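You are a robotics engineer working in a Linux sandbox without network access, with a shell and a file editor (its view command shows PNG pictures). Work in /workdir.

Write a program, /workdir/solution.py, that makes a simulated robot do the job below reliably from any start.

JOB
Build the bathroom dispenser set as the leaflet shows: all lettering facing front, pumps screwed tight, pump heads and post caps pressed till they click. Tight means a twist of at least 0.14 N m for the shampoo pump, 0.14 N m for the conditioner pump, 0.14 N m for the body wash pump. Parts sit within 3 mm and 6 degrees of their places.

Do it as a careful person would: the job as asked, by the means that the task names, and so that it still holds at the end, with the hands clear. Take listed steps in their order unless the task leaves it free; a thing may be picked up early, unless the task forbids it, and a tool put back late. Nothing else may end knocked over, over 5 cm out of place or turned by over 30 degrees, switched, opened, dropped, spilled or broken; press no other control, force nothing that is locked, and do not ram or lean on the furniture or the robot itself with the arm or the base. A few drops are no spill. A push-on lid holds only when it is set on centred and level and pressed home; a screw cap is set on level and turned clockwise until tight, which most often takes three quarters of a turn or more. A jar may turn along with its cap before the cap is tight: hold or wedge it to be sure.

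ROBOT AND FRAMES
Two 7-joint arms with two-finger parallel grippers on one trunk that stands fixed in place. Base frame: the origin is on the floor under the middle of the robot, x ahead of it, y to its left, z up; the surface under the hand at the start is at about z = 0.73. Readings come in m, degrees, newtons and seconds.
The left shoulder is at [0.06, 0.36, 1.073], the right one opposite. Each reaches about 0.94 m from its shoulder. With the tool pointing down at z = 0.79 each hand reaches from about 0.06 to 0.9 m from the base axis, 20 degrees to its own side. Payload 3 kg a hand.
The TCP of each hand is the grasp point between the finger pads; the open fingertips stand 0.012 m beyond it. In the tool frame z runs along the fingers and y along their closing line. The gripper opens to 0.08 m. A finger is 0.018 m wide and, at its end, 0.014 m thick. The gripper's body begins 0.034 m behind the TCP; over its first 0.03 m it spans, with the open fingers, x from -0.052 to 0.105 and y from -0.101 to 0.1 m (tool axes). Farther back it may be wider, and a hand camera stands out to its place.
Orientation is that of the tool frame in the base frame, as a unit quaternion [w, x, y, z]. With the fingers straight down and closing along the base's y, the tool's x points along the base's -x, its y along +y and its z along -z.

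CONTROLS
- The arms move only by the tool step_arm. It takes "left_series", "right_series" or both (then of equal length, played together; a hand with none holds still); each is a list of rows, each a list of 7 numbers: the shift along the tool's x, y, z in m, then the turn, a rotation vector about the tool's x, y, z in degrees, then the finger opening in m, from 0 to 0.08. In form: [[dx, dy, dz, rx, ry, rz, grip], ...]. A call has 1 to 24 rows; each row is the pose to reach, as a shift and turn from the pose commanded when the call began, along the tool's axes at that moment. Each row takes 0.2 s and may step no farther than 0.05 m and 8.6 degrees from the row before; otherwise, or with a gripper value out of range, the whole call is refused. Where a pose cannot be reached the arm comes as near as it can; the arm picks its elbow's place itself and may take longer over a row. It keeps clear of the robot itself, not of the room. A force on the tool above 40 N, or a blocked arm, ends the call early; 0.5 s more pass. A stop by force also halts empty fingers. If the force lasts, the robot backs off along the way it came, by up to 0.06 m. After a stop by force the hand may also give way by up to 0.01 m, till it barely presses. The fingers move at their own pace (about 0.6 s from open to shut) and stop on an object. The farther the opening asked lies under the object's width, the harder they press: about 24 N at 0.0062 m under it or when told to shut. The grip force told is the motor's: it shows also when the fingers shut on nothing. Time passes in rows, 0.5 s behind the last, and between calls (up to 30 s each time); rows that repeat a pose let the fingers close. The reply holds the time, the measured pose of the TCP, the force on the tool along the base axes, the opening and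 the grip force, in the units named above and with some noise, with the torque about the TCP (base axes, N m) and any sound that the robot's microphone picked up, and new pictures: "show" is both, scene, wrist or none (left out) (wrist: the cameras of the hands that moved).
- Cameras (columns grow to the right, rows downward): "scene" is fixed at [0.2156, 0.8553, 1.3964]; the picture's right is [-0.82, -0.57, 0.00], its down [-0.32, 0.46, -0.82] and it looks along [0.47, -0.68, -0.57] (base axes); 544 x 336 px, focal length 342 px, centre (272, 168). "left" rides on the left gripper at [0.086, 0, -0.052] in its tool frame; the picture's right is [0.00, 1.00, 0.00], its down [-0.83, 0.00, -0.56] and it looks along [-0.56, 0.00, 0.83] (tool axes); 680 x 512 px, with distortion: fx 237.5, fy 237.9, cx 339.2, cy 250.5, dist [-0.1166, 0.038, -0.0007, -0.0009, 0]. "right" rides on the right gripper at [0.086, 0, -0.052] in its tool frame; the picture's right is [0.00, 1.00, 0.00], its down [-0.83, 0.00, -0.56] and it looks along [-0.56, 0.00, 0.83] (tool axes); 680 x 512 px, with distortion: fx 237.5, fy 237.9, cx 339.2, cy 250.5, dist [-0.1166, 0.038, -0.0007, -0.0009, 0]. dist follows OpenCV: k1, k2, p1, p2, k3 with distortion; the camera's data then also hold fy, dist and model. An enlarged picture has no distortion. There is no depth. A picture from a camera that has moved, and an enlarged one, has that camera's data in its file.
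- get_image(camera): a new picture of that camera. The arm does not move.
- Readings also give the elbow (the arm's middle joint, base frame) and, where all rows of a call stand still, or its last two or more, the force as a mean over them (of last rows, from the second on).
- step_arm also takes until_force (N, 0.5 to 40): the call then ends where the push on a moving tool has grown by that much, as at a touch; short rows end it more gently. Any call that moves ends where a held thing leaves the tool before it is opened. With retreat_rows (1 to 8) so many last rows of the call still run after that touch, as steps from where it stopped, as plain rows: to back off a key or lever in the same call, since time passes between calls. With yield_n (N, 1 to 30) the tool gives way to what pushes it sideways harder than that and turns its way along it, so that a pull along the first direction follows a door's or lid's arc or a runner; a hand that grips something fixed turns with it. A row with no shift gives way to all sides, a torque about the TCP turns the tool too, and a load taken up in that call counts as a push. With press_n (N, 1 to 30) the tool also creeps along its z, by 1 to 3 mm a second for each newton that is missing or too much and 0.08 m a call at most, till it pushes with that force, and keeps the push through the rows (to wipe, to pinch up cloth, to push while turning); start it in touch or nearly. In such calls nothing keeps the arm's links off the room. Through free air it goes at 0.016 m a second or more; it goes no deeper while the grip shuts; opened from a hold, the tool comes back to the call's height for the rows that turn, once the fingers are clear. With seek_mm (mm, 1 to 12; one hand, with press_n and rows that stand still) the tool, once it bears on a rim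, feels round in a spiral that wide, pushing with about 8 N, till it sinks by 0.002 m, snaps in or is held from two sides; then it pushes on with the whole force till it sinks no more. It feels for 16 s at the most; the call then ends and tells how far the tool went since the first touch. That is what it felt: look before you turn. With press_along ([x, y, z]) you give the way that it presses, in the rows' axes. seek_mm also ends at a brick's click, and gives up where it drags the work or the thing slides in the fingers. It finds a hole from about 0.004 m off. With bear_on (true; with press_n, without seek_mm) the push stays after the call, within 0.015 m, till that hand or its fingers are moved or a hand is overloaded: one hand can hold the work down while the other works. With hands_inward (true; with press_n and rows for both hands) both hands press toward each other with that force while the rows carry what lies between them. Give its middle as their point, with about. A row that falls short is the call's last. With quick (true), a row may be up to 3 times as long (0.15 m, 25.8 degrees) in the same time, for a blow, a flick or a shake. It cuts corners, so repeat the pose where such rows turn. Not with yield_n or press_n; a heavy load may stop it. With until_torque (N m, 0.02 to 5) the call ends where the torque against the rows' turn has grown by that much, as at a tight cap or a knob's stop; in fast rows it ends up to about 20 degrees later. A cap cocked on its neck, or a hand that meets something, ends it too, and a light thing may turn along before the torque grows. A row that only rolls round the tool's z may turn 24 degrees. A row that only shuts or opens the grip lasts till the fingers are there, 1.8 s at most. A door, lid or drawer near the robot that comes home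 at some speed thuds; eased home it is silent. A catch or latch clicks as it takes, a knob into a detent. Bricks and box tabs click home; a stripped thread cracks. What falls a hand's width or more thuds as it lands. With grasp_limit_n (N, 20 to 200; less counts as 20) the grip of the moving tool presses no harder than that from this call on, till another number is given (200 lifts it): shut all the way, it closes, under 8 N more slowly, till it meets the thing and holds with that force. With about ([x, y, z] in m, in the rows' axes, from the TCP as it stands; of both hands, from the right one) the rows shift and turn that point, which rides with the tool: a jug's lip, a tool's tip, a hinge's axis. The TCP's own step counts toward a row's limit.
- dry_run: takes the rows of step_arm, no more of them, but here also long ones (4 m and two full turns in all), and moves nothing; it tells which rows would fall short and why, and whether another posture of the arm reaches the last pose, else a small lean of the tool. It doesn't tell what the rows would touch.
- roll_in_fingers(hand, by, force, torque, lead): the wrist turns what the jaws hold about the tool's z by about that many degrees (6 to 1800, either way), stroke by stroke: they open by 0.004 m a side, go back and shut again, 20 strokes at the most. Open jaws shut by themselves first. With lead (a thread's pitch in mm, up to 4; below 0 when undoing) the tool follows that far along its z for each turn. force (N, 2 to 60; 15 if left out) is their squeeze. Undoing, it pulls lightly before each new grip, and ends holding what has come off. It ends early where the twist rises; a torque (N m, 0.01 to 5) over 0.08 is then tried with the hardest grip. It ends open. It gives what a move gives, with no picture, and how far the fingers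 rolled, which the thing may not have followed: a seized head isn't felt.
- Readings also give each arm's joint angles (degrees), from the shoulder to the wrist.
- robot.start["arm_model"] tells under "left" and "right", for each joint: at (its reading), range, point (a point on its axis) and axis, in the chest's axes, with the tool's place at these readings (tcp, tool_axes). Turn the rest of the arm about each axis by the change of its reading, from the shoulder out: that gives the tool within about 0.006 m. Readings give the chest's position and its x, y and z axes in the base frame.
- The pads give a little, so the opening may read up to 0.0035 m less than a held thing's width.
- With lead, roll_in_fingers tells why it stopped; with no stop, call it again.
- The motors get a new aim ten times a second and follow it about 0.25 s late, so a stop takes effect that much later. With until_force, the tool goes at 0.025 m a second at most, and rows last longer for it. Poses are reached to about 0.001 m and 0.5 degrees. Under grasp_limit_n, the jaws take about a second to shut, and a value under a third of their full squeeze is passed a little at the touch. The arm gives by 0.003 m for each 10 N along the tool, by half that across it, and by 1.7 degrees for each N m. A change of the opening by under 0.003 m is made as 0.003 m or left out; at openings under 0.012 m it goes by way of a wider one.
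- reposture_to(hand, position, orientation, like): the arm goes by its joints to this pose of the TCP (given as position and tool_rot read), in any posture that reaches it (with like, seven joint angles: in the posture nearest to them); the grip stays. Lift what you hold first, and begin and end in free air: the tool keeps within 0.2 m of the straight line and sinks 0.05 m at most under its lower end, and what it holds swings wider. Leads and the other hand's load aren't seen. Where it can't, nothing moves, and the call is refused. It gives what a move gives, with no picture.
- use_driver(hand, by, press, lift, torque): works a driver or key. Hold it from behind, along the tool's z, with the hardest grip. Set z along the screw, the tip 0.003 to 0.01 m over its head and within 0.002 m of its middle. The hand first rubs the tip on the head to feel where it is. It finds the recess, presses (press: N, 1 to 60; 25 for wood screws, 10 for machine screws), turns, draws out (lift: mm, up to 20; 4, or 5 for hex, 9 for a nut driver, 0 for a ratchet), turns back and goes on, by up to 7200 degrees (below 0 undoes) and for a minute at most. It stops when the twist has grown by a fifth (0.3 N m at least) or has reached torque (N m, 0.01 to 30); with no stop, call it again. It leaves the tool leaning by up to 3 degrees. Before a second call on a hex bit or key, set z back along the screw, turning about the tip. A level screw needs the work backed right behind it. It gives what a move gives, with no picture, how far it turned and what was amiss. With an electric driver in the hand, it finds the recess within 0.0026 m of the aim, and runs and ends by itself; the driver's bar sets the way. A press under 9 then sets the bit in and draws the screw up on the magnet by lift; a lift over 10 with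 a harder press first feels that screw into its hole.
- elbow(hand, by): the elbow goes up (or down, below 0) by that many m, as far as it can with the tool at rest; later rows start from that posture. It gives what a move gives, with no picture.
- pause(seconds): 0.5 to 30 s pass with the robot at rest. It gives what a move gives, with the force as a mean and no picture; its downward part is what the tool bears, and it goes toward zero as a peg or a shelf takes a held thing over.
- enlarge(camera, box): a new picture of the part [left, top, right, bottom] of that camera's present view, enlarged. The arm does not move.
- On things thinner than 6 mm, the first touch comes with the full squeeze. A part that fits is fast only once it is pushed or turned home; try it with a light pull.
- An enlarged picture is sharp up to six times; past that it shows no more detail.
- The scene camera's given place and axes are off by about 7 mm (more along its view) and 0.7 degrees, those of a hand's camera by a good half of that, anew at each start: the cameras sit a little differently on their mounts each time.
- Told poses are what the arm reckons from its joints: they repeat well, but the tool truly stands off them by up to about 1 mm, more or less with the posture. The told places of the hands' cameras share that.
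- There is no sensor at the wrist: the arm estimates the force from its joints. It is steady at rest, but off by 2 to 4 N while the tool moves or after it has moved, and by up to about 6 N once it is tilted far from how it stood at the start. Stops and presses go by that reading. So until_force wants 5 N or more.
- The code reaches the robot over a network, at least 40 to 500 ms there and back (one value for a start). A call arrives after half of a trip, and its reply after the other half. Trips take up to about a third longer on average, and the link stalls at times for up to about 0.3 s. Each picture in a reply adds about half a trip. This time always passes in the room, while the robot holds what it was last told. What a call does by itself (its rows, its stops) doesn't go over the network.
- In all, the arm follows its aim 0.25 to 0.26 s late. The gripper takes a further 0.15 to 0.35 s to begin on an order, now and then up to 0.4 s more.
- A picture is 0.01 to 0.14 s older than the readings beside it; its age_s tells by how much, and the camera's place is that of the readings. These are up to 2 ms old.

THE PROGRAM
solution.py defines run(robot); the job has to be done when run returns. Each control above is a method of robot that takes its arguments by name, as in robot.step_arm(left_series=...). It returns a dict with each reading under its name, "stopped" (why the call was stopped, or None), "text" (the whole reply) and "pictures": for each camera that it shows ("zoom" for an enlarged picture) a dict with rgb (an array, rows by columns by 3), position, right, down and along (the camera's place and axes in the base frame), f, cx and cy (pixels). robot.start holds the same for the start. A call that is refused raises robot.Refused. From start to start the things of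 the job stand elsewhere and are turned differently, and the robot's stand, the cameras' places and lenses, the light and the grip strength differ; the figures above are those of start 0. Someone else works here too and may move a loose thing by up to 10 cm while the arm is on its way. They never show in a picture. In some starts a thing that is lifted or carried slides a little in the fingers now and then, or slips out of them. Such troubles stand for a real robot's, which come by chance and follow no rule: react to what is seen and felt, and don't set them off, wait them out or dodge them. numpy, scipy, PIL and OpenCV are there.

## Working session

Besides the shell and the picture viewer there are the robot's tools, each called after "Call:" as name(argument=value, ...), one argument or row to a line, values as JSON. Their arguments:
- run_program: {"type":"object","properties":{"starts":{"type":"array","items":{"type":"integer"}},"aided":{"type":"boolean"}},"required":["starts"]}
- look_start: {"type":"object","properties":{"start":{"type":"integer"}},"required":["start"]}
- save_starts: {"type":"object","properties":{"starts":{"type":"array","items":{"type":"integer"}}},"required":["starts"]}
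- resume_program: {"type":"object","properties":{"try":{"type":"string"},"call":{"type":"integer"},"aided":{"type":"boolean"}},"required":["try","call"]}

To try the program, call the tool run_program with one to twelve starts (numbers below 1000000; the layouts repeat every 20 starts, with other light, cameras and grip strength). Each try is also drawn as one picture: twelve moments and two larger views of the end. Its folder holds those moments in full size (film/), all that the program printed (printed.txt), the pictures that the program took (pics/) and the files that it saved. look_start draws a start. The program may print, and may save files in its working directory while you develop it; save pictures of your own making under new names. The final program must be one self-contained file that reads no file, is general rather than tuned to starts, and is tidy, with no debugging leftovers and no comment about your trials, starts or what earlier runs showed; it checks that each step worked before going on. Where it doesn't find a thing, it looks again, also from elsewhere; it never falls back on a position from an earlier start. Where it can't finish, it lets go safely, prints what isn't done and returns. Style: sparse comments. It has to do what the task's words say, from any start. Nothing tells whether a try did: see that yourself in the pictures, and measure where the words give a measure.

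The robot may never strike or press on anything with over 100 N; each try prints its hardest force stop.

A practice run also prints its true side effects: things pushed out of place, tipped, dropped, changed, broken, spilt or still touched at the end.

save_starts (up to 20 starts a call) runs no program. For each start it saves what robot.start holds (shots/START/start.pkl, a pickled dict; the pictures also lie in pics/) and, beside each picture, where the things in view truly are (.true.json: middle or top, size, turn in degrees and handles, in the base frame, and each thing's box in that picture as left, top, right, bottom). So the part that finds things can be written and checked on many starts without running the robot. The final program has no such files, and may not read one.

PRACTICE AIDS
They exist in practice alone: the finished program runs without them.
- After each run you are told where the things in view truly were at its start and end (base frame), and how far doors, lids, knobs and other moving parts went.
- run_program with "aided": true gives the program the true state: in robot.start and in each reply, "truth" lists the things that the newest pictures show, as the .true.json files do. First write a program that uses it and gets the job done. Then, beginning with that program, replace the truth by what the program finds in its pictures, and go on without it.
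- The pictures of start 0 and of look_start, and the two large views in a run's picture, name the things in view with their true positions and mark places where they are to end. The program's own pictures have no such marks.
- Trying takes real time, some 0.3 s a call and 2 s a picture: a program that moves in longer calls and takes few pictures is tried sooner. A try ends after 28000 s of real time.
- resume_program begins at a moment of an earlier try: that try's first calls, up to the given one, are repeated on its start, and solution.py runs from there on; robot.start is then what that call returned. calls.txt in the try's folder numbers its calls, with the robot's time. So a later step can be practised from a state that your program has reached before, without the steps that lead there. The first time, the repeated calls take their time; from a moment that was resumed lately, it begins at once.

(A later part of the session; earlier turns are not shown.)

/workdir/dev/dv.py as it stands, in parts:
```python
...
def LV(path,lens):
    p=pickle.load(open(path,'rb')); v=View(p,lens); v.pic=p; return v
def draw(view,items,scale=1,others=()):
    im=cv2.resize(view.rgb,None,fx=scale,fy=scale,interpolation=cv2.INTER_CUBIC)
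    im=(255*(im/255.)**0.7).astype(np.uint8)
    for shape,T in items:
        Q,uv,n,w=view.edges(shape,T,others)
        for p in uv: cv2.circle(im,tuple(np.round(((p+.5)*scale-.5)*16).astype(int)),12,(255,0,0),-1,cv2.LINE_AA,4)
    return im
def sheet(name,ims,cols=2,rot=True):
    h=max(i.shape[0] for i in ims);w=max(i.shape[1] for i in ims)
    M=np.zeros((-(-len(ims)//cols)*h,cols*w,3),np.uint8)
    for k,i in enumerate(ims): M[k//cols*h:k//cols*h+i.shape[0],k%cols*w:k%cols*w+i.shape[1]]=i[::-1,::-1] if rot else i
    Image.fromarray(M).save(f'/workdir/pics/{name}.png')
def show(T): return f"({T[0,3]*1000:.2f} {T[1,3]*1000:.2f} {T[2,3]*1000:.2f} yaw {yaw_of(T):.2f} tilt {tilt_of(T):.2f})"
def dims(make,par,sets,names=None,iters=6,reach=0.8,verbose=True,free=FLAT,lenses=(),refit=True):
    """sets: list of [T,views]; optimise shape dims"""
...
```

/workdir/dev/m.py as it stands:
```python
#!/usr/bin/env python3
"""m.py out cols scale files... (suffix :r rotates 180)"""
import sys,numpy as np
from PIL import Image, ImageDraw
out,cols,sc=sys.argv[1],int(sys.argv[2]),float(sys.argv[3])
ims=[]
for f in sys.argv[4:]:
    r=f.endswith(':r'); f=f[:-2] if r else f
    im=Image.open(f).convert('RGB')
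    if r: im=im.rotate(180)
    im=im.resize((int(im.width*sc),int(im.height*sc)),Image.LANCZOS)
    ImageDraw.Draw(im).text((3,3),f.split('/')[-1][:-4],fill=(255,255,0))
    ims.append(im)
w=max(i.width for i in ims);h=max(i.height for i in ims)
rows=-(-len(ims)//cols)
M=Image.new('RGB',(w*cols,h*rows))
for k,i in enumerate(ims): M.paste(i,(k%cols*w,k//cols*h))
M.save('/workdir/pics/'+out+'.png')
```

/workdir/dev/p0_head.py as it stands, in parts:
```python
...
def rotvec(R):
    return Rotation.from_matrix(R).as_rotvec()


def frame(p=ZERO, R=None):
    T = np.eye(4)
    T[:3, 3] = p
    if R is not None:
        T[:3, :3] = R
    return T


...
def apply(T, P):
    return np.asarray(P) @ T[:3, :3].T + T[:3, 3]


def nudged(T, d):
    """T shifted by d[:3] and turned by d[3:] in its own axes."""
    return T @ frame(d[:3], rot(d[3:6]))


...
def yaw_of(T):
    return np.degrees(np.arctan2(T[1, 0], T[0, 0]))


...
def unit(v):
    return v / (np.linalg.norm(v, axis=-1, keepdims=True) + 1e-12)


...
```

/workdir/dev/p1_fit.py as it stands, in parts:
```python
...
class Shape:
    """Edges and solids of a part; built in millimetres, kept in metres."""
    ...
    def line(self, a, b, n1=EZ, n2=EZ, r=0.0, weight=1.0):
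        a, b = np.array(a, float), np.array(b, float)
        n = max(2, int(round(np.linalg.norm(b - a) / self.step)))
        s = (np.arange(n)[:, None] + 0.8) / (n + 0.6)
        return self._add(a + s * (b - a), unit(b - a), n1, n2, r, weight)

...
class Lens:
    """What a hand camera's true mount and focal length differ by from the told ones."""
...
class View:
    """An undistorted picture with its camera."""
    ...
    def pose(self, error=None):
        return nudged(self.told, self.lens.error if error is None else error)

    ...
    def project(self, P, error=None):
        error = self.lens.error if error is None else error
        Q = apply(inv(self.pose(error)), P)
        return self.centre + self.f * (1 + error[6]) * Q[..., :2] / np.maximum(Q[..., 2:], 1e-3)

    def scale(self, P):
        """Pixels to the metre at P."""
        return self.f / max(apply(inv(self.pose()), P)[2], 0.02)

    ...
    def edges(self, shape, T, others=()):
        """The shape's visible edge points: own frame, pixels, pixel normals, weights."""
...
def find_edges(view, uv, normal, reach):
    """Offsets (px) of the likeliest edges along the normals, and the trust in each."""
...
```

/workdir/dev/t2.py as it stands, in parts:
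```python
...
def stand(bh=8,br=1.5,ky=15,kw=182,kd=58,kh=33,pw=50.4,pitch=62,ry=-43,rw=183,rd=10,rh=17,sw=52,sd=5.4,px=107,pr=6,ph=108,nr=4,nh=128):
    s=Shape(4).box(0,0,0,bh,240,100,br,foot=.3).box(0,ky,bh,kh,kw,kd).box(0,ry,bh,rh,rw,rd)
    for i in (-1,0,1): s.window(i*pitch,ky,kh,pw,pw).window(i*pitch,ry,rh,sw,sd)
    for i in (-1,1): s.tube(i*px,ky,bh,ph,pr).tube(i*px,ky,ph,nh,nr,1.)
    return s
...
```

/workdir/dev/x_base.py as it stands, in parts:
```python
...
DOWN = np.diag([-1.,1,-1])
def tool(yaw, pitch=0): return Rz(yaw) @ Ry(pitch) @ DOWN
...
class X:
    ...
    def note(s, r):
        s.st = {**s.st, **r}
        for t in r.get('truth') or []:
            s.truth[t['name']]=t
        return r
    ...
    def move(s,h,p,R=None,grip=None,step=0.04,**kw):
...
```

Call:
run_program(
  starts=[0],
)

```text
start 0: the program ran to its end; ended at 69 s after 79 calls; force stops 0; side effects: none; picture: runs/007_start0/film.png
truly, at the start (base frame, m): dispenser stand middle [0.662, 0.017, 0.794], turned -174.0 degrees; shampoo bottle middle [0.559, 0.572, 0.791], turned 22.0 degrees; shampoo name plate middle [0.592, 0.309, 0.748], turned -83.0 degrees; conditioner bottle middle [0.753, 0.161, 0.791], turned 62.0 degrees; conditioner name plate middle [0.602, 0.228, 0.748], turned -83.0 degrees; body wash bottle middle [0.813, 0.582, 0.791], turned -77.0 degrees; body wash name plate middle [0.582, 0.391, 0.748], turned -83.0 degrees; lock bar middle [0.723, 0.38, 0.746], turned -77.0 degrees; shampoo pump middle [0.782, -0.137, 0.806], turned -73.0 degrees; shampoo pump head middle [0.652, -0.248, 0.74], turned -107.0 degrees; conditioner pump middle [0.798, -0.193, 0.806], turned -73.0 degrees; conditioner pump head middle [0.622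, -0.089, 0.74], turned -111.0 degrees; body wash pump middle [0.815, -0.249, 0.806], turned -73.0 degrees; body wash pump head middle [0.547, -0.153, 0.74], turned -24.0 degrees; post cap middle [0.712, -0.186, 0.739], turned -58.0 degrees; post cap middle [0.716, -0.076, 0.739], turned -90.0 degrees
truly, at the end (base frame, m): dispenser stand middle [0.662, 0.017, 0.794], turned -174.0 degrees; shampoo bottle middle [0.559, 0.572, 0.791], turned 22.0 degrees; shampoo name plate middle [0.592, 0.309, 0.748], turned -83.0 degrees; conditioner bottle middle [0.753, 0.161, 0.791], turned 62.0 degrees; conditioner name plate middle [0.602, 0.228, 0.748], turned -83.0 degrees; body wash bottle middle [0.813, 0.582, 0.791], turned -77.0 degrees; body wash name plate middle [0.582, 0.391, 0.748], turned -83.0 degrees; lock bar middle [0.723, 0.38, 0.746], turned -77.0 degrees; shampoo pump middle [0.782, -0.137, 0.806], turned -73.0 degrees; shampoo pump head middle [0.652, -0.248, 0.74], turned -107.0 degrees; conditioner pump middle [0.798, -0.193, 0.806], turned -73.0 degrees; conditioner pump head middle [0.622, -0.089, 0.74], turned -111.0 degrees; body wash pump middle [0.815, -0.249, 0.806], turned -73.0 degrees; body wash pump head middle [0.547, -0.153, 0.74], turned -24.0 degrees; post cap middle [0.712, -0.186, 0.739], turned -58.0 degrees; post cap middle [0.716, -0.076, 0.739], turned -90.0 degrees
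66  0.015 0.912] -130 0 err [ 0.08 -0.33 -0.14] [ 0.26 -0.01  0.16] [9.1, 37.7, 25.2, 91.9, -18.7, 54.5, -89.2]
left [0.664 0.015 0.912] -40 0 err [-0.87 -0.62 -0.44] [-0.04 -0.11  0.23] [21.9, 36.0, 9.5, 91.1, -6.9, 53.6, -6.0]
left [0.665 0.017 0.912] 6 0 err [-0.01  0.26  0.26] [-0.01  0.11  0.07] [28.2, 35.4, 1.5, 91.5, -1.2, 53.1, 36.3]
left [0.664 0.019 0.912] 50 0 err [-0.08 -0.17 -0.34] [0.21 0.1  0.05] [34.6, 35.4, -6.1, 91.7, 4.2, 53.4, 77.1]
left [0.654 0.02  0.94 ] -20 0 err [0.67 1.24 0.57] [-0.09  0.13  0.08] [24.5, 31.4, 6.2, 93.9, -3.8, 54.7, 12.1]
{'position': array([0.5727, 0.0512, 0.9911]), 'right': array([ 0.3375,  0.9414, -0.0023]), 'down': array([ 0.7773, -0.2773,  0.5648]), 'along': array([ 0.531 , -0.1923, -0.8253]), 'f': 217.2, 'cx': 338.2, 'cy': 250.1, 'age_s': 0.128}
{'stopped': None, 'every row is in reach': '', 'pictures': {}} every row is in reach
{'stopped': None, 'left hand would fall short': 'row 1 (row 1: the arm is stretched; short by 0.179 m and 0.0 degrees; no clear posture reaches the last pose from here)', 'pictures': {}} left hand would fall short: row 1 (row 1: the arm is stretched; short by 0.179 m and 0.0 degrees; no clear posture reaches the last pose from here)
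{'stopped': None, 'every row is in reach': '', 'pictures': {}} every row is in reach
{'stopped': None, 'left hand would fall short': 'row 1 (row 1: joint 7 at its end (1 is at the shoulder); short by 0.0 m and 26.0 degrees; another posture of the arm reaches the last pose)', 'pictures': {}} left hand would fall short: row 1 (row 1: joint 7 at its end (1 is at the shoulder); short by 0.0 m and 26.0 degrees; another posture of the arm reaches the last pose)
{'stopped': None, 'time_s': 68.8, 'left_position': [0.4993, 0.3004, 0.9999], 'left_tool_rot': [0.001, 0.0, 1.0, 0.0], 'left_wrist_force': [0.8, 1.9, 0.0], 'left_torque': [-0.03, 0.15, 0.12], 'left_gripper_width': 0.08, 'left_gripper_force': 0.0, 'left_joint angles': [-0.3, -12.5, 8.0, 143.9, 2.3, 48.4, 6.0], 'left_elbow': [0.071, 0.349, 1.3989], 'right_position': [0.5498, -0.3999, 1.05], 'right_tool_rot': [0.0, 0.0, 1.0, 0.0], 'right_wrist_force': [-0.2, 0.3, -1.0], 'right_torque': [0.08, 0.24, 0.07], 'right_gripper_width': 0.08, 'right_gripper_force': 0.0, 'right_joint angles': [1.5, -8.2, -6.0, 131.2, -1.0, 57.0, -3.9], 'right_elbow': [0.0961, -0.3679, 1.3969], 'chest position': [-0.0001, -0.0001, 1.0729], 'chest axes': [[1.0, 0.0001, 0.0], [-0.0001, 1.0, 0.0001], [0.0, -0.0001, 1.0]], 'pictures': {}}
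```

```bash
cd /workdir/dev; head -14 ../runs/007_start0/printed.txt; cat > t5.py <<'E'
from dv import *
from t2 import stand
from scipy.optimize import least_squares
par={'bh': 10, 'br': 0, 'ky': 14.78, 'kw': 183.4, 'kd': 58.2, 'kh': 34, 'pw': 50.4, 'pitch': 62.5, 'ry': -42.84, 'rw': 182.3, 'rd': 11.0, 'rh': 18, 'sw': 52.3, 'sd': 5.6, 'px': 107.0, 'pr': 6, 'ph': 108, 'nr': 4, 'nh': 128}
L=Lens(); L.error=np.array([1.59,-0.03,3.24,-.79,-1.97,4.31,0])*1e-3
N=[f'rep{i}' for i in range(3)]+[f'tr{i}' for i in range(8)]+[f'yw{i}' for i in range(5)]
V=[LV(f'../runs/007_start0/{n}.pkl',L) for n in N]
sh=stand(**par); F=(1,1,1,1,1,1)
S=[[fit(sh,mm(660.6,16.4,730,-173.8),[v],free=F,reach=(2,2,1.5,1))[0],[v]] for v in V]
names=[k for k in par if k not in('nh','br')]
par=dims(stand,par,S,names,reach=.6,iters=6,free=F)
sh=stand(**par)
for n,(T,vs) in zip(N,S): print(n,show(T),fit(sh,T,vs,free=F,reach=(.6,))[1].round(2),vs[0].pic['joints'])
rel=[inv(vs[0].pose())@T for T,vs in S]
def res(x):
    O=nudged(mm(662,17,730,-174),x[6:])
    out=[]
    for (T,vs),r in zip(S,rel):
        D=inv(O)@nudged(vs[0].told,x[:6])@r
        out.append(np.r_[D[:3,3]*1000,rotvec(D[:3,:3])*300])
    return np.array(out).ravel()
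r=least_squares(res,np.zeros(12)); print(np.round(r.x*1000,2)); print(np.round(r.fun.reshape(-1,6),2)); print(show(nudged(mm(662,17,730,-174),r.x[6:])))
sheet('a',[pickle.load(open(f'../runs/007_start0/{n}.pkl','rb'))['rgb'] for n in('fing','whole')])
E
python3 t5.py
```

```text
left [0.662 0.014 0.912] -84 0 err [-0.04  0.01 -0.04] [-0.08 -0.09 -0.25] [15.8, 36.6, 17.1, 91.2, -12.5, 54.1, -47.2]
4.4
[0.6622 0.0137 0.9119]
5.9
[0.6622 0.0137 0.9119]
7.3
[0.6622 0.0137 0.9119]
[0.03, 0, 0] ([0.1, -0.3, -0.2], np.float64(0.11)) ([0.1, -0.3, -0.3], np.float64(0.11)) ([-0.5, 0.7, 0.9], np.float64(0.11)) ([0.1, -0.3, -0.8], np.float64(0.0))
[0, 0, 0] ([-0.2, 0.2, 0.5], np.float64(0.44)) ([0.0, 0.1, -0.2], np.float64(0.18)) ([0.1, 0.3, 0.3], np.float64(0.37)) ([0.1, -0.2, 0.3], np.float64(0.55))
[-0.03, 0, 0] ([-0.0, 0.0, -0.8], np.float64(0.24)) ([-0.0, 0.0, 0.1], np.float64(0.28)) ([-0.0, -0.1, 0.1], np.float64(0.28)) ([-0.0, 0.0, 0.3], np.float64(0.4))
[0, 0, 0] ([-0.2, 0.3, 0.0], np.float64(0.24)) ([0.6, -0.6, 0.3], np.float64(0.18)) ([-0.4, 0.5, 0.0], np.float64(0.18)) ([0.4, -0.3, -0.1], np.float64(0.57))
[0, 0.03, 0] ([-0.2, -0.4, 0.1], np.float64(0.3)) ([-0.1, 1.1, 0.2], np.float64(0.3)) ([-0.1, -0.5, -1.2], np.float64(0.32)) ([0.4, 0.2, 0.6], np.float64(0.36))
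[0, 0, 0] ([-0.6, 0.4, -0.4], np.float64(0.54)) ([0.2, -0.2, 0.1], np.float64(0.44)) ([0.2, -0.2, -0.3], np.float64(0.18)) ([0.0, -0.2, 0.7], np.float64(0.36))
[0, 0, 0.05] ([-0.2, 0.7, -0.4], np.float64(0.4)) ([0.6, -0.1, 0.7], np.float64(0.42)) ([-0.6, -0.8, -0.5], np.float64(0.36)) ([0.3, 0.7, -0.1], np.float64(0.44))
{'bh': 10.47, 'br': 0.0, 'ky': 14.73, 'kw': 182.73, 'kd': 57.91, 'kh': 33.98, 'pw': 50.54, 'pitch': 62.45, 'ry': -42.79, 'rw': 182.01, 'rd': 10.99, 'rh': 17.85, 'sw': 52.33, 'sd': 5.59, 'px': 107.01, 'pr': 5.95, 'ph': 107.95, 'nr': 4.0, 'nh': 128.0} rms 0.215
rep0 (660.15 17.82 731.47 yaw -174.18 tilt 0.29) 0.82 [15.8, 36.6, 17.1, 91.2, -12.5, 54.1, -47.2]
rep1 (660.55 17.08 731.64 yaw -173.96 tilt 0.10) 0.83 [15.8, 36.6, 17.1, 91.2, -12.4, 54.2, -47.0]
rep2 (660.55 17.09 731.55 yaw -173.95 tilt 0.10) 0.83 [15.8, 36.7, 17.1, 91.2, -12.4, 54.1, -47.0]
tr0 (660.29 17.07 731.95 yaw -173.92 tilt 0.07) 0.82 [16.1, 41.5, 16.4, 82.8, -12.7, 57.7, -48.6]
tr1 (660.51 17.22 731.57 yaw -173.95 tilt 0.09) 0.83 [15.9, 36.7, 17.0, 91.0, -12.6, 54.7, -46.9]
tr2 (660.60 17.08 731.40 yaw -173.97 tilt 0.19) 0.81 [15.5, 32.3, 17.9, 98.8, -12.0, 50.7, -45.7]
tr3 (660.47 17.22 731.59 yaw -173.95 tilt 0.09) 0.83 [15.6, 36.5, 17.2, 91.6, -12.4, 53.7, -47.1]
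tr4 (660.59 17.06 731.76 yaw -173.92 tilt 0.14) 0.83 [13.2, 34.1, 17.1, 95.5, -12.0, 52.3, -49.3]
tr5 (660.57 16.98 731.61 yaw -173.94 tilt 0.10) 0.82 [15.8, 36.8, 17.1, 91.0, -12.7, 54.7, -46.9]
tr6 (660.58 17.08 731.27 yaw -173.96 tilt 0.10) 0.85 [14.9, 33.0, 18.3, 89.6, -10.9, 59.4, -48.2]
tr7 (660.55 17.04 731.60 yaw -173.94 tilt 0.09) 0.83 [15.7, 36.6, 17.2, 91.4, -12.6, 53.9, -47.0]
yw0 (661.07 16.34 731.42 yaw -174.05 tilt 0.45) 0.79 [3.1, 39.7, 32.8, 91.7, -24.7, 56.2, -130.0]
yw1 (661.04 17.03 731.71 yaw -173.99 tilt 0.05) 0.85 [9.0, 37.6, 25.3, 92.0, -18.6, 54.3, -89.3]
yw2 (660.01 16.76 731.29 yaw -173.99 tilt 0.28) 0.85 [21.9, 36.0, 9.6, 90.9, -7.0, 53.7, -6.2]
yw3 (659.80 16.43 731.21 yaw -173.94 tilt 0.29) 0.86 [28.2, 35.3, 1.5, 91.5, -1.2, 53.0, 36.4]
yw4 (660.31 16.18 731.25 yaw -174.01 tilt 0.21) 0.79 [34.5, 35.3, -6.1, 91.7, 4.2, 53.3, 76.9]
[ 1.52  0.16  3.69 -1.77 -2.04  5.3   1.51  0.34  1.33 -0.74 -1.33 -0.45]
[[ 0.27 -0.72 -0.05 -0.46 -0.61 -1.05]
 [-0.05  0.06  0.13  0.23  0.12  0.11]
 [-0.05  0.05  0.03  0.22  0.14  0.12]
 [ 0.21  0.02  0.41  0.85  0.73  0.3 ]
 [-0.03 -0.08  0.05  0.24  0.19  0.14]
 [-0.1   0.09 -0.1   0.06 -0.32  0.04]
 [ 0.02 -0.08  0.07  0.31  0.11  0.13]
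 [-0.06  0.08  0.27 -0.16  0.21  0.29]
 [-0.06  0.16  0.09  0.26  0.12  0.19]
 [-0.11  0.11 -0.24  0.36  0.04  0.1 ]
 [-0.05  0.1   0.08  0.35  0.12  0.16]
 [ 0.12  0.2  -0.1  -1.94  0.61 -0.4 ]
 [-0.09 -0.05  0.19  0.35  0.46 -0.05]
 [ 0.07  0.16 -0.23 -0.09 -0.69 -0.08]
 [ 0.11  0.02 -0.31 -0.56 -0.67  0.19]
 [-0.21 -0.12 -0.27 -0.02 -0.58 -0.2 ]]
(660.54 16.51 731.33 yaw -174.03 tilt 0.09)
```

```bash
cd /workdir/dev; cat > x4.py <<'E'
def run(robot):
    x=X(robot)
    def pr(t): print(t,x.st['left_position'],x.st['left_tool_rot'],x.st['left_gripper_width'])
    x.move('left',[0.6,0.42,0.95],tool(0,20)); x.note(robot.pause(seconds=0.5))
    def en(n,box):
        r=robot.enlarge(camera='left',box=box); pickle.dump(dict(r['pictures']['zoom'],tool=x.pose('left'),w=x.st['left_gripper_width']),open(n+'.pkl','wb')); Image.fromarray(r['pictures']['zoom']['rgb']).save(n+'.png')
    en('f0',[130,300,280,420]); en('f1',[400,300,550,420]); en('f2',[170,290,510,440])
    for w in (0.05,0.024):
        x.note(robot.step_arm(left_series=[[0,0,0,0,0,0,w]]*6)); pr(w); x.grip['left']=w
        en(f'f{int(w*1000)}',[230,290,450,440])
    for i in range(4):
        x.note(robot.step_arm(left_series=[[0,0,0,0,0,0,w]]*2)); pr('zero')
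    x.move('left',[0.6,0.42,0.95],tool(0,0))
    for i in range(10):
        x.note(robot.step_arm(left_series=[[0,0,0.002,0,0,0,w]]*3)); pr('down')
    for i in range(6):
        x.note(robot.step_arm(left_series=[[0.0003,0,0,0,0,0,w]]*3)); pr('side')
    for i in range(4):
        x.note(robot.step_arm(left_series=[[0,0,0.002,0,0,0,w]])); pr('down1'); x.note(robot.pause(seconds=0.5)); pr('   p')
E
cat x_base.py x4.py > ../solution.py
```

```text
(no output)
```

Call:
run_program(
  starts=[0],
)

```text
start 0: the program ran to its end; ended at 40 s after 38 calls; force stops 0; side effects: none; picture: runs/008_start0/film.png
truly, at the start (base frame, m): dispenser stand middle [0.662, 0.017, 0.794], turned -174.0 degrees; shampoo bottle middle [0.559, 0.572, 0.791], turned 22.0 degrees; shampoo name plate middle [0.592, 0.309, 0.748], turned -83.0 degrees; conditioner bottle middle [0.753, 0.161, 0.791], turned 62.0 degrees; conditioner name plate middle [0.602, 0.228, 0.748], turned -83.0 degrees; body wash bottle middle [0.813, 0.582, 0.791], turned -77.0 degrees; body wash name plate middle [0.582, 0.391, 0.748], turned -83.0 degrees; lock bar middle [0.723, 0.38, 0.746], turned -77.0 degrees; shampoo pump middle [0.782, -0.137, 0.806], turned -73.0 degrees; shampoo pump head middle [0.652, -0.248, 0.74], turned -107.0 degrees; conditioner pump middle [0.798, -0.193, 0.806], turned -73.0 degrees; conditioner pump head middle [0.622, -0.089, 0.74], turned -111.0 degrees; body wash pump middle [0.815, -0.249, 0.806], turned -73.0 degrees; body wash pump head middle [0.547, -0.153, 0.74], turned -24.0 degrees; post cap middle [0.712, -0.186, 0.739], turned -58.0 degrees; post cap middle [0.716, -0.076, 0.739], turned -90.0 degrees
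truly, at the end (base frame, m): dispenser stand middle [0.662, 0.017, 0.794], turned -174.0 degrees; shampoo bottle middle [0.559, 0.572, 0.791], turned 22.0 degrees; shampoo name plate middle [0.592, 0.309, 0.748], turned -83.0 degrees; conditioner bottle middle [0.753, 0.161, 0.791], turned 62.0 degrees; conditioner name plate middle [0.602, 0.228, 0.748], turned -83.0 degrees; body wash bottle middle [0.813, 0.582, 0.791], turned -77.0 degrees; body wash name plate middle [0.582, 0.391, 0.748], turned -83.0 degrees; lock bar middle [0.723, 0.38, 0.746], turned -77.0 degrees; shampoo pump middle [0.782, -0.137, 0.806], turned -73.0 degrees; shampoo pump head middle [0.652, -0.248, 0.74], turned -107.0 degrees; conditioner pump middle [0.798, -0.193, 0.806], turned -73.0 degrees; conditioner pump head middle [0.622, -0.089, 0.74], turned -111.0 degrees; body wash pump middle [0.815, -0.249, 0.806], turned -73.0 degrees; body wash pump head middle [0.547, -0.153, 0.74], turned -24.0 degrees; post cap middle [0.712, -0.186, 0.739], turned -58.0 degrees; post cap middle [0.716, -0.076, 0.739], turned -90.0 degrees
0.05 [0.6, 0.4201, 0.9496] [-0.175, 0.002, 0.985, 0.0] 0.0499
0.024 [0.6, 0.4201, 0.9496] [-0.175, 0.002, 0.985, 0.0] 0.024
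zero [0.6, 0.4201, 0.9496] [-0.175, 0.002, 0.985, 0.0] 0.024
zero [0.6, 0.4201, 0.9496] [-0.175, 0.002, 0.985, 0.0] 0.024
zero [0.6, 0.4201, 0.9496] [-0.175, 0.002, 0.985, 0.0] 0.024
zero [0.6, 0.4201, 0.9496] [-0.175, 0.002, 0.985, 0.0] 0.024
down [0.6001, 0.4204, 0.9485] [0.0, -0.002, 1.0, -0.002] 0.024
down [0.6001, 0.4202, 0.9463] [0.0, -0.002, 1.0, -0.002] 0.024
down [0.6, 0.4203, 0.9444] [0.0, -0.002, 1.0, -0.002] 0.024
down [0.6, 0.4205, 0.9425] [0.0, -0.002, 1.0, -0.002] 0.024
down [0.6, 0.4202, 0.9402] [0.0, -0.002, 1.0, -0.002] 0.024
down [0.6002, 0.4204, 0.9386] [0.0, -0.002, 1.0, -0.002] 0.024
down [0.6, 0.4202, 0.9365] [0.0, -0.002, 1.0, -0.002] 0.024
down [0.6, 0.4202, 0.9344] [0.0, -0.002, 1.0, -0.002] 0.024
down [0.5999, 0.4204, 0.9324] [0.0, -0.002, 1.0, -0.002] 0.024
down [0.5999, 0.4201, 0.9304] [0.0, -0.002, 1.0, -0.002] 0.024
side [0.5999, 0.4201, 0.9305] [0.0, -0.002, 1.0, -0.002] 0.024
side [0.5999, 0.4201, 0.9305] [0.0, -0.002, 1.0, -0.002] 0.024
side [0.5999, 0.4201, 0.9305] [0.0, -0.002, 1.0, -0.002] 0.024
side [0.5991, 0.42, 0.9305] [0.0, -0.002, 1.0, -0.002] 0.024
side [0.5991, 0.42, 0.9305] [0.0, -0.002, 1.0, -0.002] 0.024
side [0.5991, 0.42, 0.9305] [0.0, -0.002, 1.0, -0.002] 0.024
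down1 [0.5985, 0.4206, 0.9285] [0.0, -0.002, 1.0, -0.002] 0.024
   p [0.5985, 0.4206, 0.9287] [0.0, -0.002, 1.0, -0.002] 0.024
down1 [0.5986, 0.4207, 0.9266] [0.0, -0.002, 1.0, -0.002] 0.024
   p [0.5986, 0.4207, 0.9268] [0.0, -0.002, 1.0, -0.002] 0.024
down1 [0.5988, 0.4205, 0.9245] [0.0, -0.002, 1.0, -0.002] 0.024
   p [0.5989, 0.4205, 0.9247] [0.0, -0.002, 1.0, -0.002] 0.024
down1 [0.5986, 0.4205, 0.9224] [0.0, -0.002, 1.0, -0.002] 0.024
   p [0.5986, 0.4205, 0.9225] [0.0, -0.002, 1.0, -0.002] 0.024
```

```bash
cd /workdir/dev; R=../runs/008_start0;  ./m.py a 2 1 $R/f{0,1,2,24}.png
```

```text
(no output)
```

View /workdir/pics/a.png

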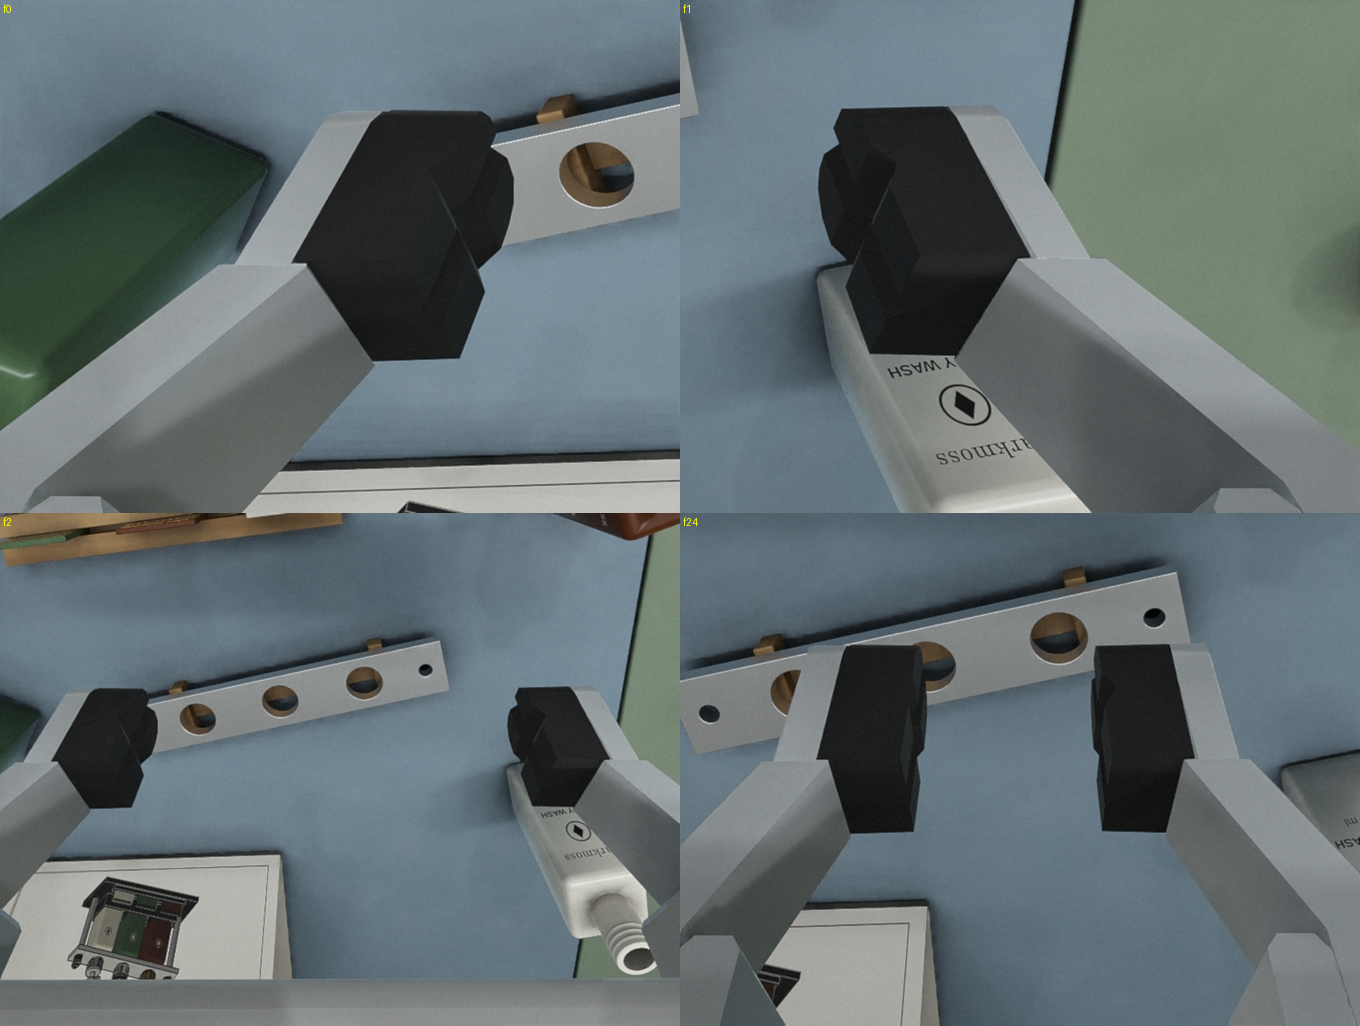

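```bash
cd /workdir/dev; cat > t6.py <<'E'
from dv import *
for i in [0,1,2,3,4]:
    d=pickle.load(open(f'/workdir/shots/{i}/start.pkl','rb'))
    for h in('left','right'):
        v=View(d['pictures'][h],Lens()); q=d[h+'_tool_rot']
        T=frame(d[h+'_position'],Rotation.from_quat([*q[1:],q[0]]).as_matrix())
        M=inv(T)@v.told; print(i,h,np.round(M[:3,3]*1000,2),np.round(M[:3,2],4),np.round(M[:3,0],4))
L=Lens(); L.error=np.array([1.52,0.16,3.69,-1.77,-2.04,5.3,0])*1e-3
V=[LV(f'../runs/008_start0/{n}.pkl',L) for n in('f0','f1','f2','f50','f24')]
for v in V: print(np.round((inv(frame(*v.pic['tool']))@v.told)[:3,3]*1000,2),v.pic['w'])
Tt=frame(*V[0].pic['tool'])
def ray(v,u,w):
    P=inv(Tt)@v.pose(); d=P[:3,:3]@np.array([(u-v.centre[0])/v.f,(w-v.centre[1])/v.f,1]); return P[:3,3],unit(d)
def tri(*rays):
    A=sum(np.eye(3)-np.outer(d,d) for o,d in rays); b=sum((np.eye(3)-np.outer(d,d))@o for o,d in rays)
    return np.linalg.solve(A,b)*1000
def mir(r): return r[0]*(1,-1,1),r[1]*(1,-1,1)
def sh(r,dy): return r[0]+(0,dy,0),r[1]
pts={'tip pad/finger':((385,112),(948,107),(851,645)),'padbase near':((294,263),(1028,258),(817,759)),'padbase far':((374,361),(957,355),(851,832)),'far in':((461,358),(871,353),(913,831)),'finger knee out':((233,264),(1091,259),(776,760)),'finger tip out':((330,116),(1001,112),(808,648)),'flare':((218,265),(1106,260),(762,761)),'flare in':((306,263),(1018,258),(831,759))}
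for k,(a,b,c) in pts.items():
    print(k,np.round(tri(ray(V[0],*a),sh(ray(V[4],c[0]-680,c[1]-513),-0.028)),2),np.round(tri(ray(V[0],*a),mir(ray(V[1],b[0]-680,b[1]))),2))
E
python3 t6.py
```

```text
0 left [ 86.6   1.4 -51.7] [-5.610e-01  1.000e-04  8.278e-01] [3.e-04 1.e+00 1.e-04]
0 right [ 86.1  -0.4 -51.8] [-5.612e-01  3.000e-04  8.277e-01] [ 5.e-04  1.e+00 -0.e+00]
1 left [ 86.3   -1.37 -51.8 ] [-5.624e-01  2.000e-04  8.269e-01] [ 1.e-04  1.e+00 -2.e-04]
1 right [ 86.6    0.57 -51.8 ] [-0.5621 -0.001   0.827 ] [-2.1e-03  1.0e+00 -2.0e-04]
2 left [ 88.     0.   -51.88] [-5.623e-01  3.000e-04  8.270e-01] [5.e-04 1.e+00 0.e+00]
2 right [ 86.1   0.2 -51.7] [-5.631e-01  6.000e-04  8.264e-01] [-1.e-04  1.e+00 -8.e-04]
3 left [ 87.7   0.1 -51.4] [-5.628e-01 -3.000e-04  8.266e-01] [-1.e-04  1.e+00  4.e-04]
3 right [ 85.9   0.1 -51.6] [-5.627e-01 -3.000e-04  8.266e-01] [-3.e-04  1.e+00  2.e-04]
4 left [ 85.9   1.1 -51.4] [-5.618e-01 -6.000e-04  8.272e-01] [4.e-04 1.e+00 1.e-03]
4 right [ 86.6  -0.5 -51.8] [-5.619e-01 -2.000e-04  8.272e-01] [5.e-04 1.e+00 6.e-04]
[ 86.78   0.99 -51.57] 0.08
[ 86.78   0.99 -51.57] 0.08
[ 86.78   0.99 -51.57] 0.08
[ 86.78   0.99 -51.57] 0.0499
[ 86.78   0.99 -51.57] 0.024
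tip pad/finger [  9.8  -47.55   8.37] [ -81.28 -108.46   77.55]
padbase near [  9.64 -48.37  -6.89] [-40.22 -82.17  20.66]
padbase far [ -7.14 -46.86  -7.14] [-93.48 -93.3   31.65]
far in [ -8.42 -39.17  -6.4 ] [-98.05 -79.33  34.16]
finger knee out [ 11.08 -52.47  -7.77] [-47.37 -96.14  24.47]
finger tip out [  8.95 -53.43   8.58] [ -67.11 -109.57   65.69]
flare [ 10.22 -54.33  -7.39] [-47.31 -98.26  24.28]
flare in [ 11.11 -46.36  -7.72] [-47.75 -85.47  24.83]
```

```bash
cd /workdir/dev; cat > t7.py <<'E'
from dv import *
from scipy.optimize import least_squares
L=Lens(); L.error=np.array([1.52,0.16,3.69,-1.77,-2.04,5.3,0])*1e-3
V=[LV(f'../runs/008_start0/{n}.pkl',L) for n in('f0','f1','f2','f50','f24')]
Tt=frame(*V[0].pic['tool'])
lines={'A':[(8.0,2.5,10.2),(8.0,7,10.2)],'B':[(-8.2,1.5,-7),(-8.2,6,-7)],'C':[(9.7,8.3,-6),(9.7,7.8,6.5)],'D':[(8,8.1,-7),(-6,7.2,-7.1)],'E':[(10.3,13,-5),(9.7,13.3,6)],
'F':[(10.3,15.5,-9),(10.6,21,-18)],'G':[(-7.5,8.2,-9),(-8,13.5,-18)],'K':[(10.6,9.5,-7.4),(10.6,13.5,-7.4)]}
def build(lines,w,only=None):
    s=Shape(.7)
    for k,(a,b) in lines.items():
        if only and k!=only[0]: continue
        for sg in ((only[1],) if only else (-1,1)):
            s.line((a[0],sg*(w*500+a[1]),a[2]),(b[0],sg*(w*500+b[1]),b[2]),EX,EX)
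    return s
for reach in (2,1.5,1,.7,.5,.3,.3):
    obs=[]
    for v in V:
        for k in lines:
            for sg in(-1,1):
                Q,uv,n,w=v.edges(build(lines,v.pic['w'],(k,sg)),Tt)
                if len(Q)<2: continue
                o,t=find_edges(v,uv,n,max(2,reach*MM*v.scale(Tt[:3,3])))
                obs.append((v,k,sg,uv+o[:,None]*n,t))
    keys=list(lines); x0=np.array([lines[k] for k in keys],float).ravel()
    def res(x):
        ln=dict(zip(keys,x[3:].reshape(-1,2,3))); e=L.error.copy(); e[0]+=x[0]*1e-3; e[4]+=x[1]*1e-3; e[5]+=x[2]*1e-3; out=[]
        for v,k,sg,p,t in obs:
            P=ln[k].copy(); P[:,1]=sg*(P[:,1]+v.pic['w']*500)
            a,b=v.project(apply(Tt,P*MM),e); n=unit(b-a)[::-1]*(1,-1)
            out.append(((p-a)@n)*t)
        return np.r_[np.concatenate(out),(x[3:]-x0)*.5,x[1:3]*.3]
    r=least_squares(res,np.r_[0,0,0,x0],loss='cauchy',f_scale=max(.5,reach*2))
    L.error[[0,4,5]]+=r.x[:3]*1e-3; lines=dict(zip(keys,r.x[3:].reshape(-1,2,3)))
    print(reach,np.median(np.abs(r.fun)),L.error*1e3)
for k,v in lines.items(): print(k,np.round(v,2).tolist())
sheet('a',[draw(v,[(build(lines,v.pic['w']),Tt)]) for v in [V[0],V[1],V[2],V[4]]],2,False)
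E
python3 t7.py
```

```text
2 0.32190214936108674 [ 0.67946278  0.16        3.69       -1.77       -3.81721096  5.706501
  0.        ]
1.5 0.2008555945272827 [ 0.56711933  0.16        3.69       -1.77       -3.06393696  5.47172946
  0.        ]
1 0.17996465763498254 [ 0.5587947   0.16        3.69       -1.77       -3.01820239  5.41360954
  0.        ]
0.7 0.15742420871987522 [ 0.5641074   0.16        3.69       -1.77       -3.03993297  5.48274063
  0.        ]
0.5 0.14776360756787288 [ 0.57210116  0.16        3.69       -1.77       -3.08896792  5.54777637
  0.        ]
0.3 0.14529428771994107 [ 0.58534644  0.16        3.69       -1.77       -3.17516216  5.64943043
  0.        ]
0.3 0.14035039049409856 [ 0.58585918  0.16        3.69       -1.77       -3.17740804  5.64837499
  0.        ]
A [[8.38, 2.52, 9.46], [8.44, 7.01, 9.48]]
B [[-9.21, 1.26, -6.04], [-11.4, 2.5, -5.08]]
C [[10.12, 9.36, -5.99], [9.89, 9.45, 6.5]]
D [[8.0, 7.92, -7.45], [-6.0, 7.93, -7.44]]
E [[9.93, 14.38, -5.01], [9.73, 14.42, 5.99]]
F [[10.09, 16.34, -8.54], [10.89, 21.63, -17.61]]
G [[-8.16, 8.99, -8.78], [-8.83, 14.08, -17.74]]
K [[10.4, 9.5, -7.51], [10.4, 13.5, -7.51]]
```

View /workdir/pics/a.png

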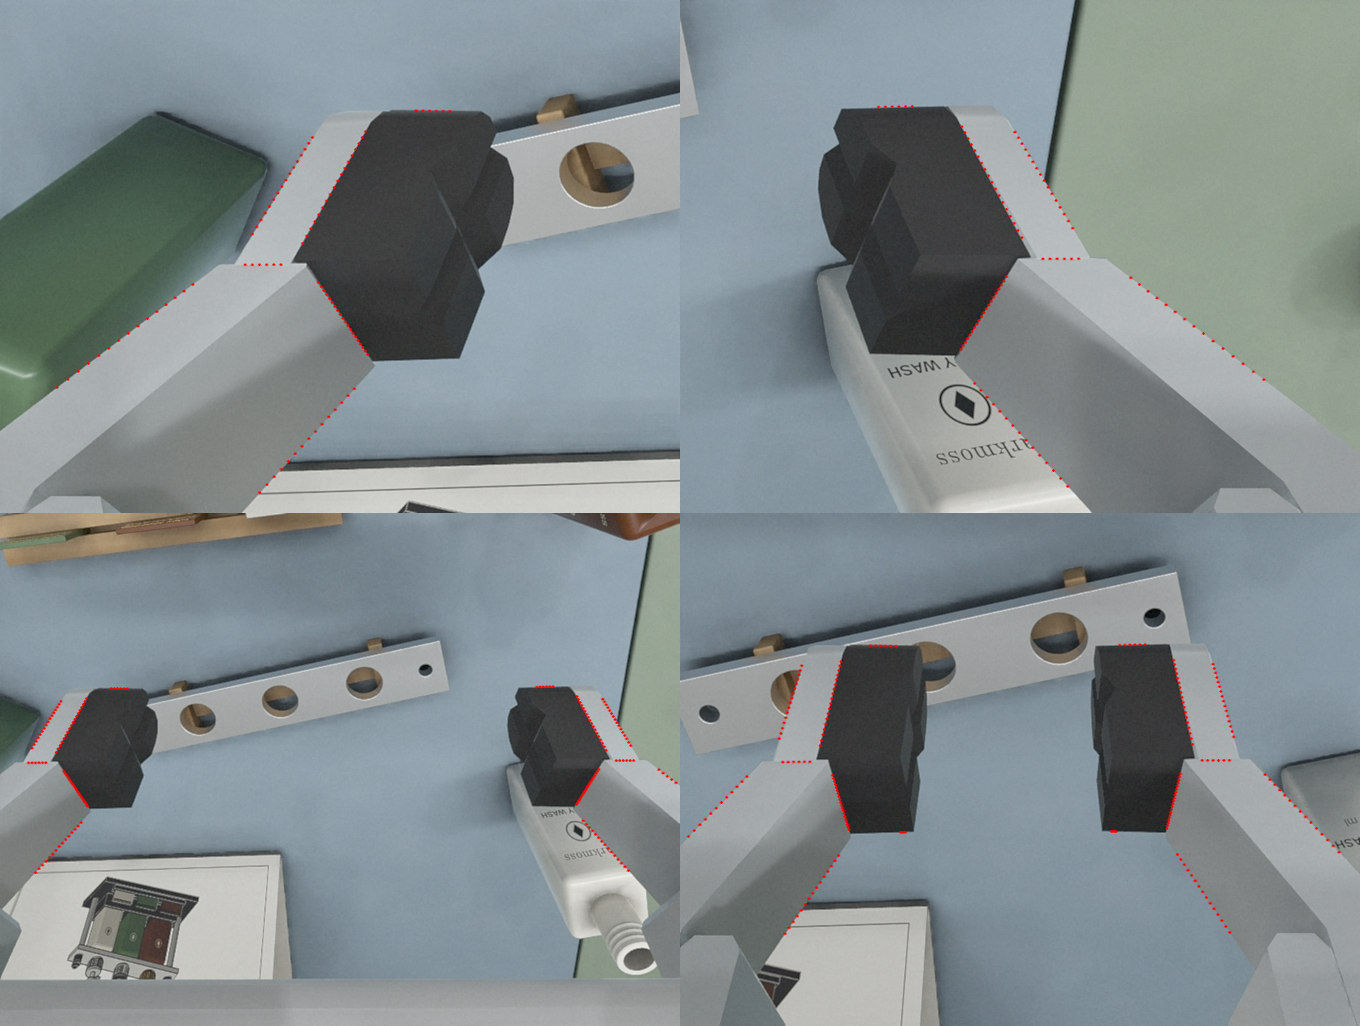

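```bash
cd /workdir/dev; cat > t8.py <<'E'
from dv import *
for f in sorted(glob.glob('../runs/007_start0/[rty]*.pkl')+glob.glob('../runs/004_start0/[bph]*.pkl')):
    v=LV(f,Lens()); M=inv(frame(*v.pic['tool']))@v.told
    print(f[8:],v.pic['hand'],np.round(M[:3,3]*1000,2),np.round(M[:3,2],4),np.round(M[:3,0],4),np.round(v.pic['tool'][0],2),round(yaw_of(frame(*v.pic['tool'])@DOWN)))
E
python3 t8.py
```

```text
004_start0/b0.pkl left [ 86.18   1.04 -51.9 ] [-0.5605  0.0027  0.8282] [ 0.0013  1.     -0.0024] [0.45 0.53 0.98] 22
004_start0/b1.pkl left [ 85.77   0.13 -50.84] [-5.637e-01  2.000e-04  8.260e-01] [-0.0011  1.     -0.001 ] [0.6  0.46 0.98] 112
004_start0/b2.pkl left [ 86.53   0.94 -51.04] [-0.5615  0.0013  0.8275] [2.6e-03 1.0e+00 2.0e-04] [0.61 0.57 0.96] 0
004_start0/bar0.pkl left [ 86.72   1.26 -51.33] [-5.610e-01  4.000e-04  8.278e-01] [-1.e-04  1.e+00 -6.e-04] [0.76 0.38 0.92] 0
004_start0/bar1.pkl left [ 86.81   1.26 -51.72] [-0.5613  0.0012  0.8276] [ 7.e-04  1.e+00 -9.e-04] [0.6  0.38 0.94] 0
004_start0/h0.pkl right [ 86.45  -0.26 -51.9 ] [-0.5619  0.0016  0.8272] [ 3.0e-04  1.0e+00 -1.7e-03] [ 0.62 -0.1   0.92] 60
004_start0/h1.pkl right [ 86.04  -0.6  -51.3 ] [-5.622e-01 -1.000e-04  8.270e-01] [1.e-03 1.e+00 8.e-04] [ 0.71 -0.25  0.86] 0
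004_start0/h2.pkl right [ 86.7   -0.46 -51.94] [-0.563   0.0014  0.8265] [-1.0e-04  1.0e+00 -1.7e-03] [ 0.62 -0.3   0.86] 60
004_start0/p0.pkl right [ 86.62  -0.85 -52.07] [-5.616e-01 -6.000e-04  8.274e-01] [4.e-04 1.e+00 9.e-04] [ 0.65 -0.24  0.98] 17
004_start0/p1.pkl right [ 86.32  -0.31 -52.2 ] [-0.5617  0.0018  0.8273] [ 0.0016  1.     -0.0011] [ 0.8  -0.19  1.03] 17
004_start0/pl0.pkl left [ 86.33   0.62 -51.7 ] [-5.618e-01  6.000e-04  8.273e-01] [ 4.e-04  1.e+00 -5.e-04] [0.64 0.31 0.97] 0
004_start0/pl1.pkl left [ 87.19   1.5  -51.81] [-5.596e-01  2.000e-04  8.287e-01] [3.e-04 1.e+00 0.e+00] [0.52 0.31 0.92] 0
004_start0/pl2.pkl left [ 86.22   1.08 -50.97] [-5.611e-01  1.000e-04  8.277e-01] [ 1.e-04  1.e+00 -1.e-04] [0.74 0.31 0.9 ] 0
007_start0/rep0.pkl left [ 87.67  -0.59 -51.57] [-5.623e-01 -8.000e-04  8.269e-01] [0.0018 1.     0.0022] [0.66 0.01 0.91] -84
007_start0/rep1.pkl left [ 87.51  -0.4  -51.69] [-5.619e-01 -4.000e-04  8.272e-01] [3.e-04 1.e+00 7.e-04] [0.66 0.01 0.91] -84
007_start0/rep2.pkl left [ 87.51  -0.4  -51.59] [-5.619e-01 -4.000e-04  8.272e-01] [3.e-04 1.e+00 7.e-04] [0.66 0.01 0.91] -84
007_start0/tr0.pkl left [ 87.53  -0.22 -51.92] [-0.5608 -0.0015  0.8279] [2.0e-04 1.0e+00 1.9e-03] [0.69 0.01 0.91] -84
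007_start0/tr1.pkl left [ 87.78  -0.71 -51.56] [-0.562   0.0009  0.8271] [2.7e-03 1.0e+00 8.0e-04] [0.66 0.01 0.91] -84
007_start0/tr2.pkl left [ 87.47  -0.48 -51.35] [-0.5633 -0.0011  0.8262] [0.     1.     0.0014] [0.63 0.01 0.91] -84
007_start0/tr3.pkl left [ 87.77  -0.45 -51.45] [-5.636e-01 -4.000e-04  8.261e-01] [2.e-04 1.e+00 6.e-04] [0.66 0.01 0.91] -84
007_start0/tr4.pkl left [ 87.59  -0.52 -51.8 ] [-5.614e-01 -7.000e-04  8.275e-01] [0.0018 1.     0.002 ] [0.66 0.04 0.91] -84
007_start0/tr5.pkl left [ 87.61  -0.31 -51.63] [-5.627e-01 -4.000e-04  8.267e-01] [0.001  1.     0.0011] [0.66 0.01 0.91] -84
007_start0/tr6.pkl left [ 87.48  -0.28 -51.47] [-0.5619 -0.0014  0.8272] [6.0e-04 1.0e+00 2.2e-03] [0.66 0.01 0.96] -84
007_start0/tr7.pkl left [ 87.45  -0.4  -51.75] [-5.609e-01  5.000e-04  8.279e-01] [1.1e-03 1.0e+00 1.0e-04] [0.66 0.01 0.91] -84
007_start0/yw0.pkl left [ 86.05  -0.97 -51.65] [-0.563   0.0017  0.8265] [ 2.2e-03  1.0e+00 -5.0e-04] [0.66 0.02 0.91] -174
007_start0/yw1.pkl left [ 86.75  -1.33 -51.5 ] [-5.635e-01  5.000e-04  8.261e-01] [2.2e-03 1.0e+00 8.0e-04] [0.66 0.02 0.91] -130
007_start0/yw2.pkl left [ 87.5    0.53 -51.54] [-5.619e-01  4.000e-04  8.272e-01] [1.e-03 1.e+00 3.e-04] [0.66 0.01 0.91] -40
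007_start0/yw3.pkl left [ 86.87   1.28 -51.47] [-5.618e-01  1.000e-04  8.272e-01] [8.e-04 1.e+00 4.e-04] [0.67 0.02 0.91] 6
007_start0/yw4.pkl left [ 85.63   1.07 -51.54] [-5.620e-01  5.000e-04  8.271e-01] [ 8.e-04  1.e+00 -1.e-04] [0.66 0.02 0.91] 50
```

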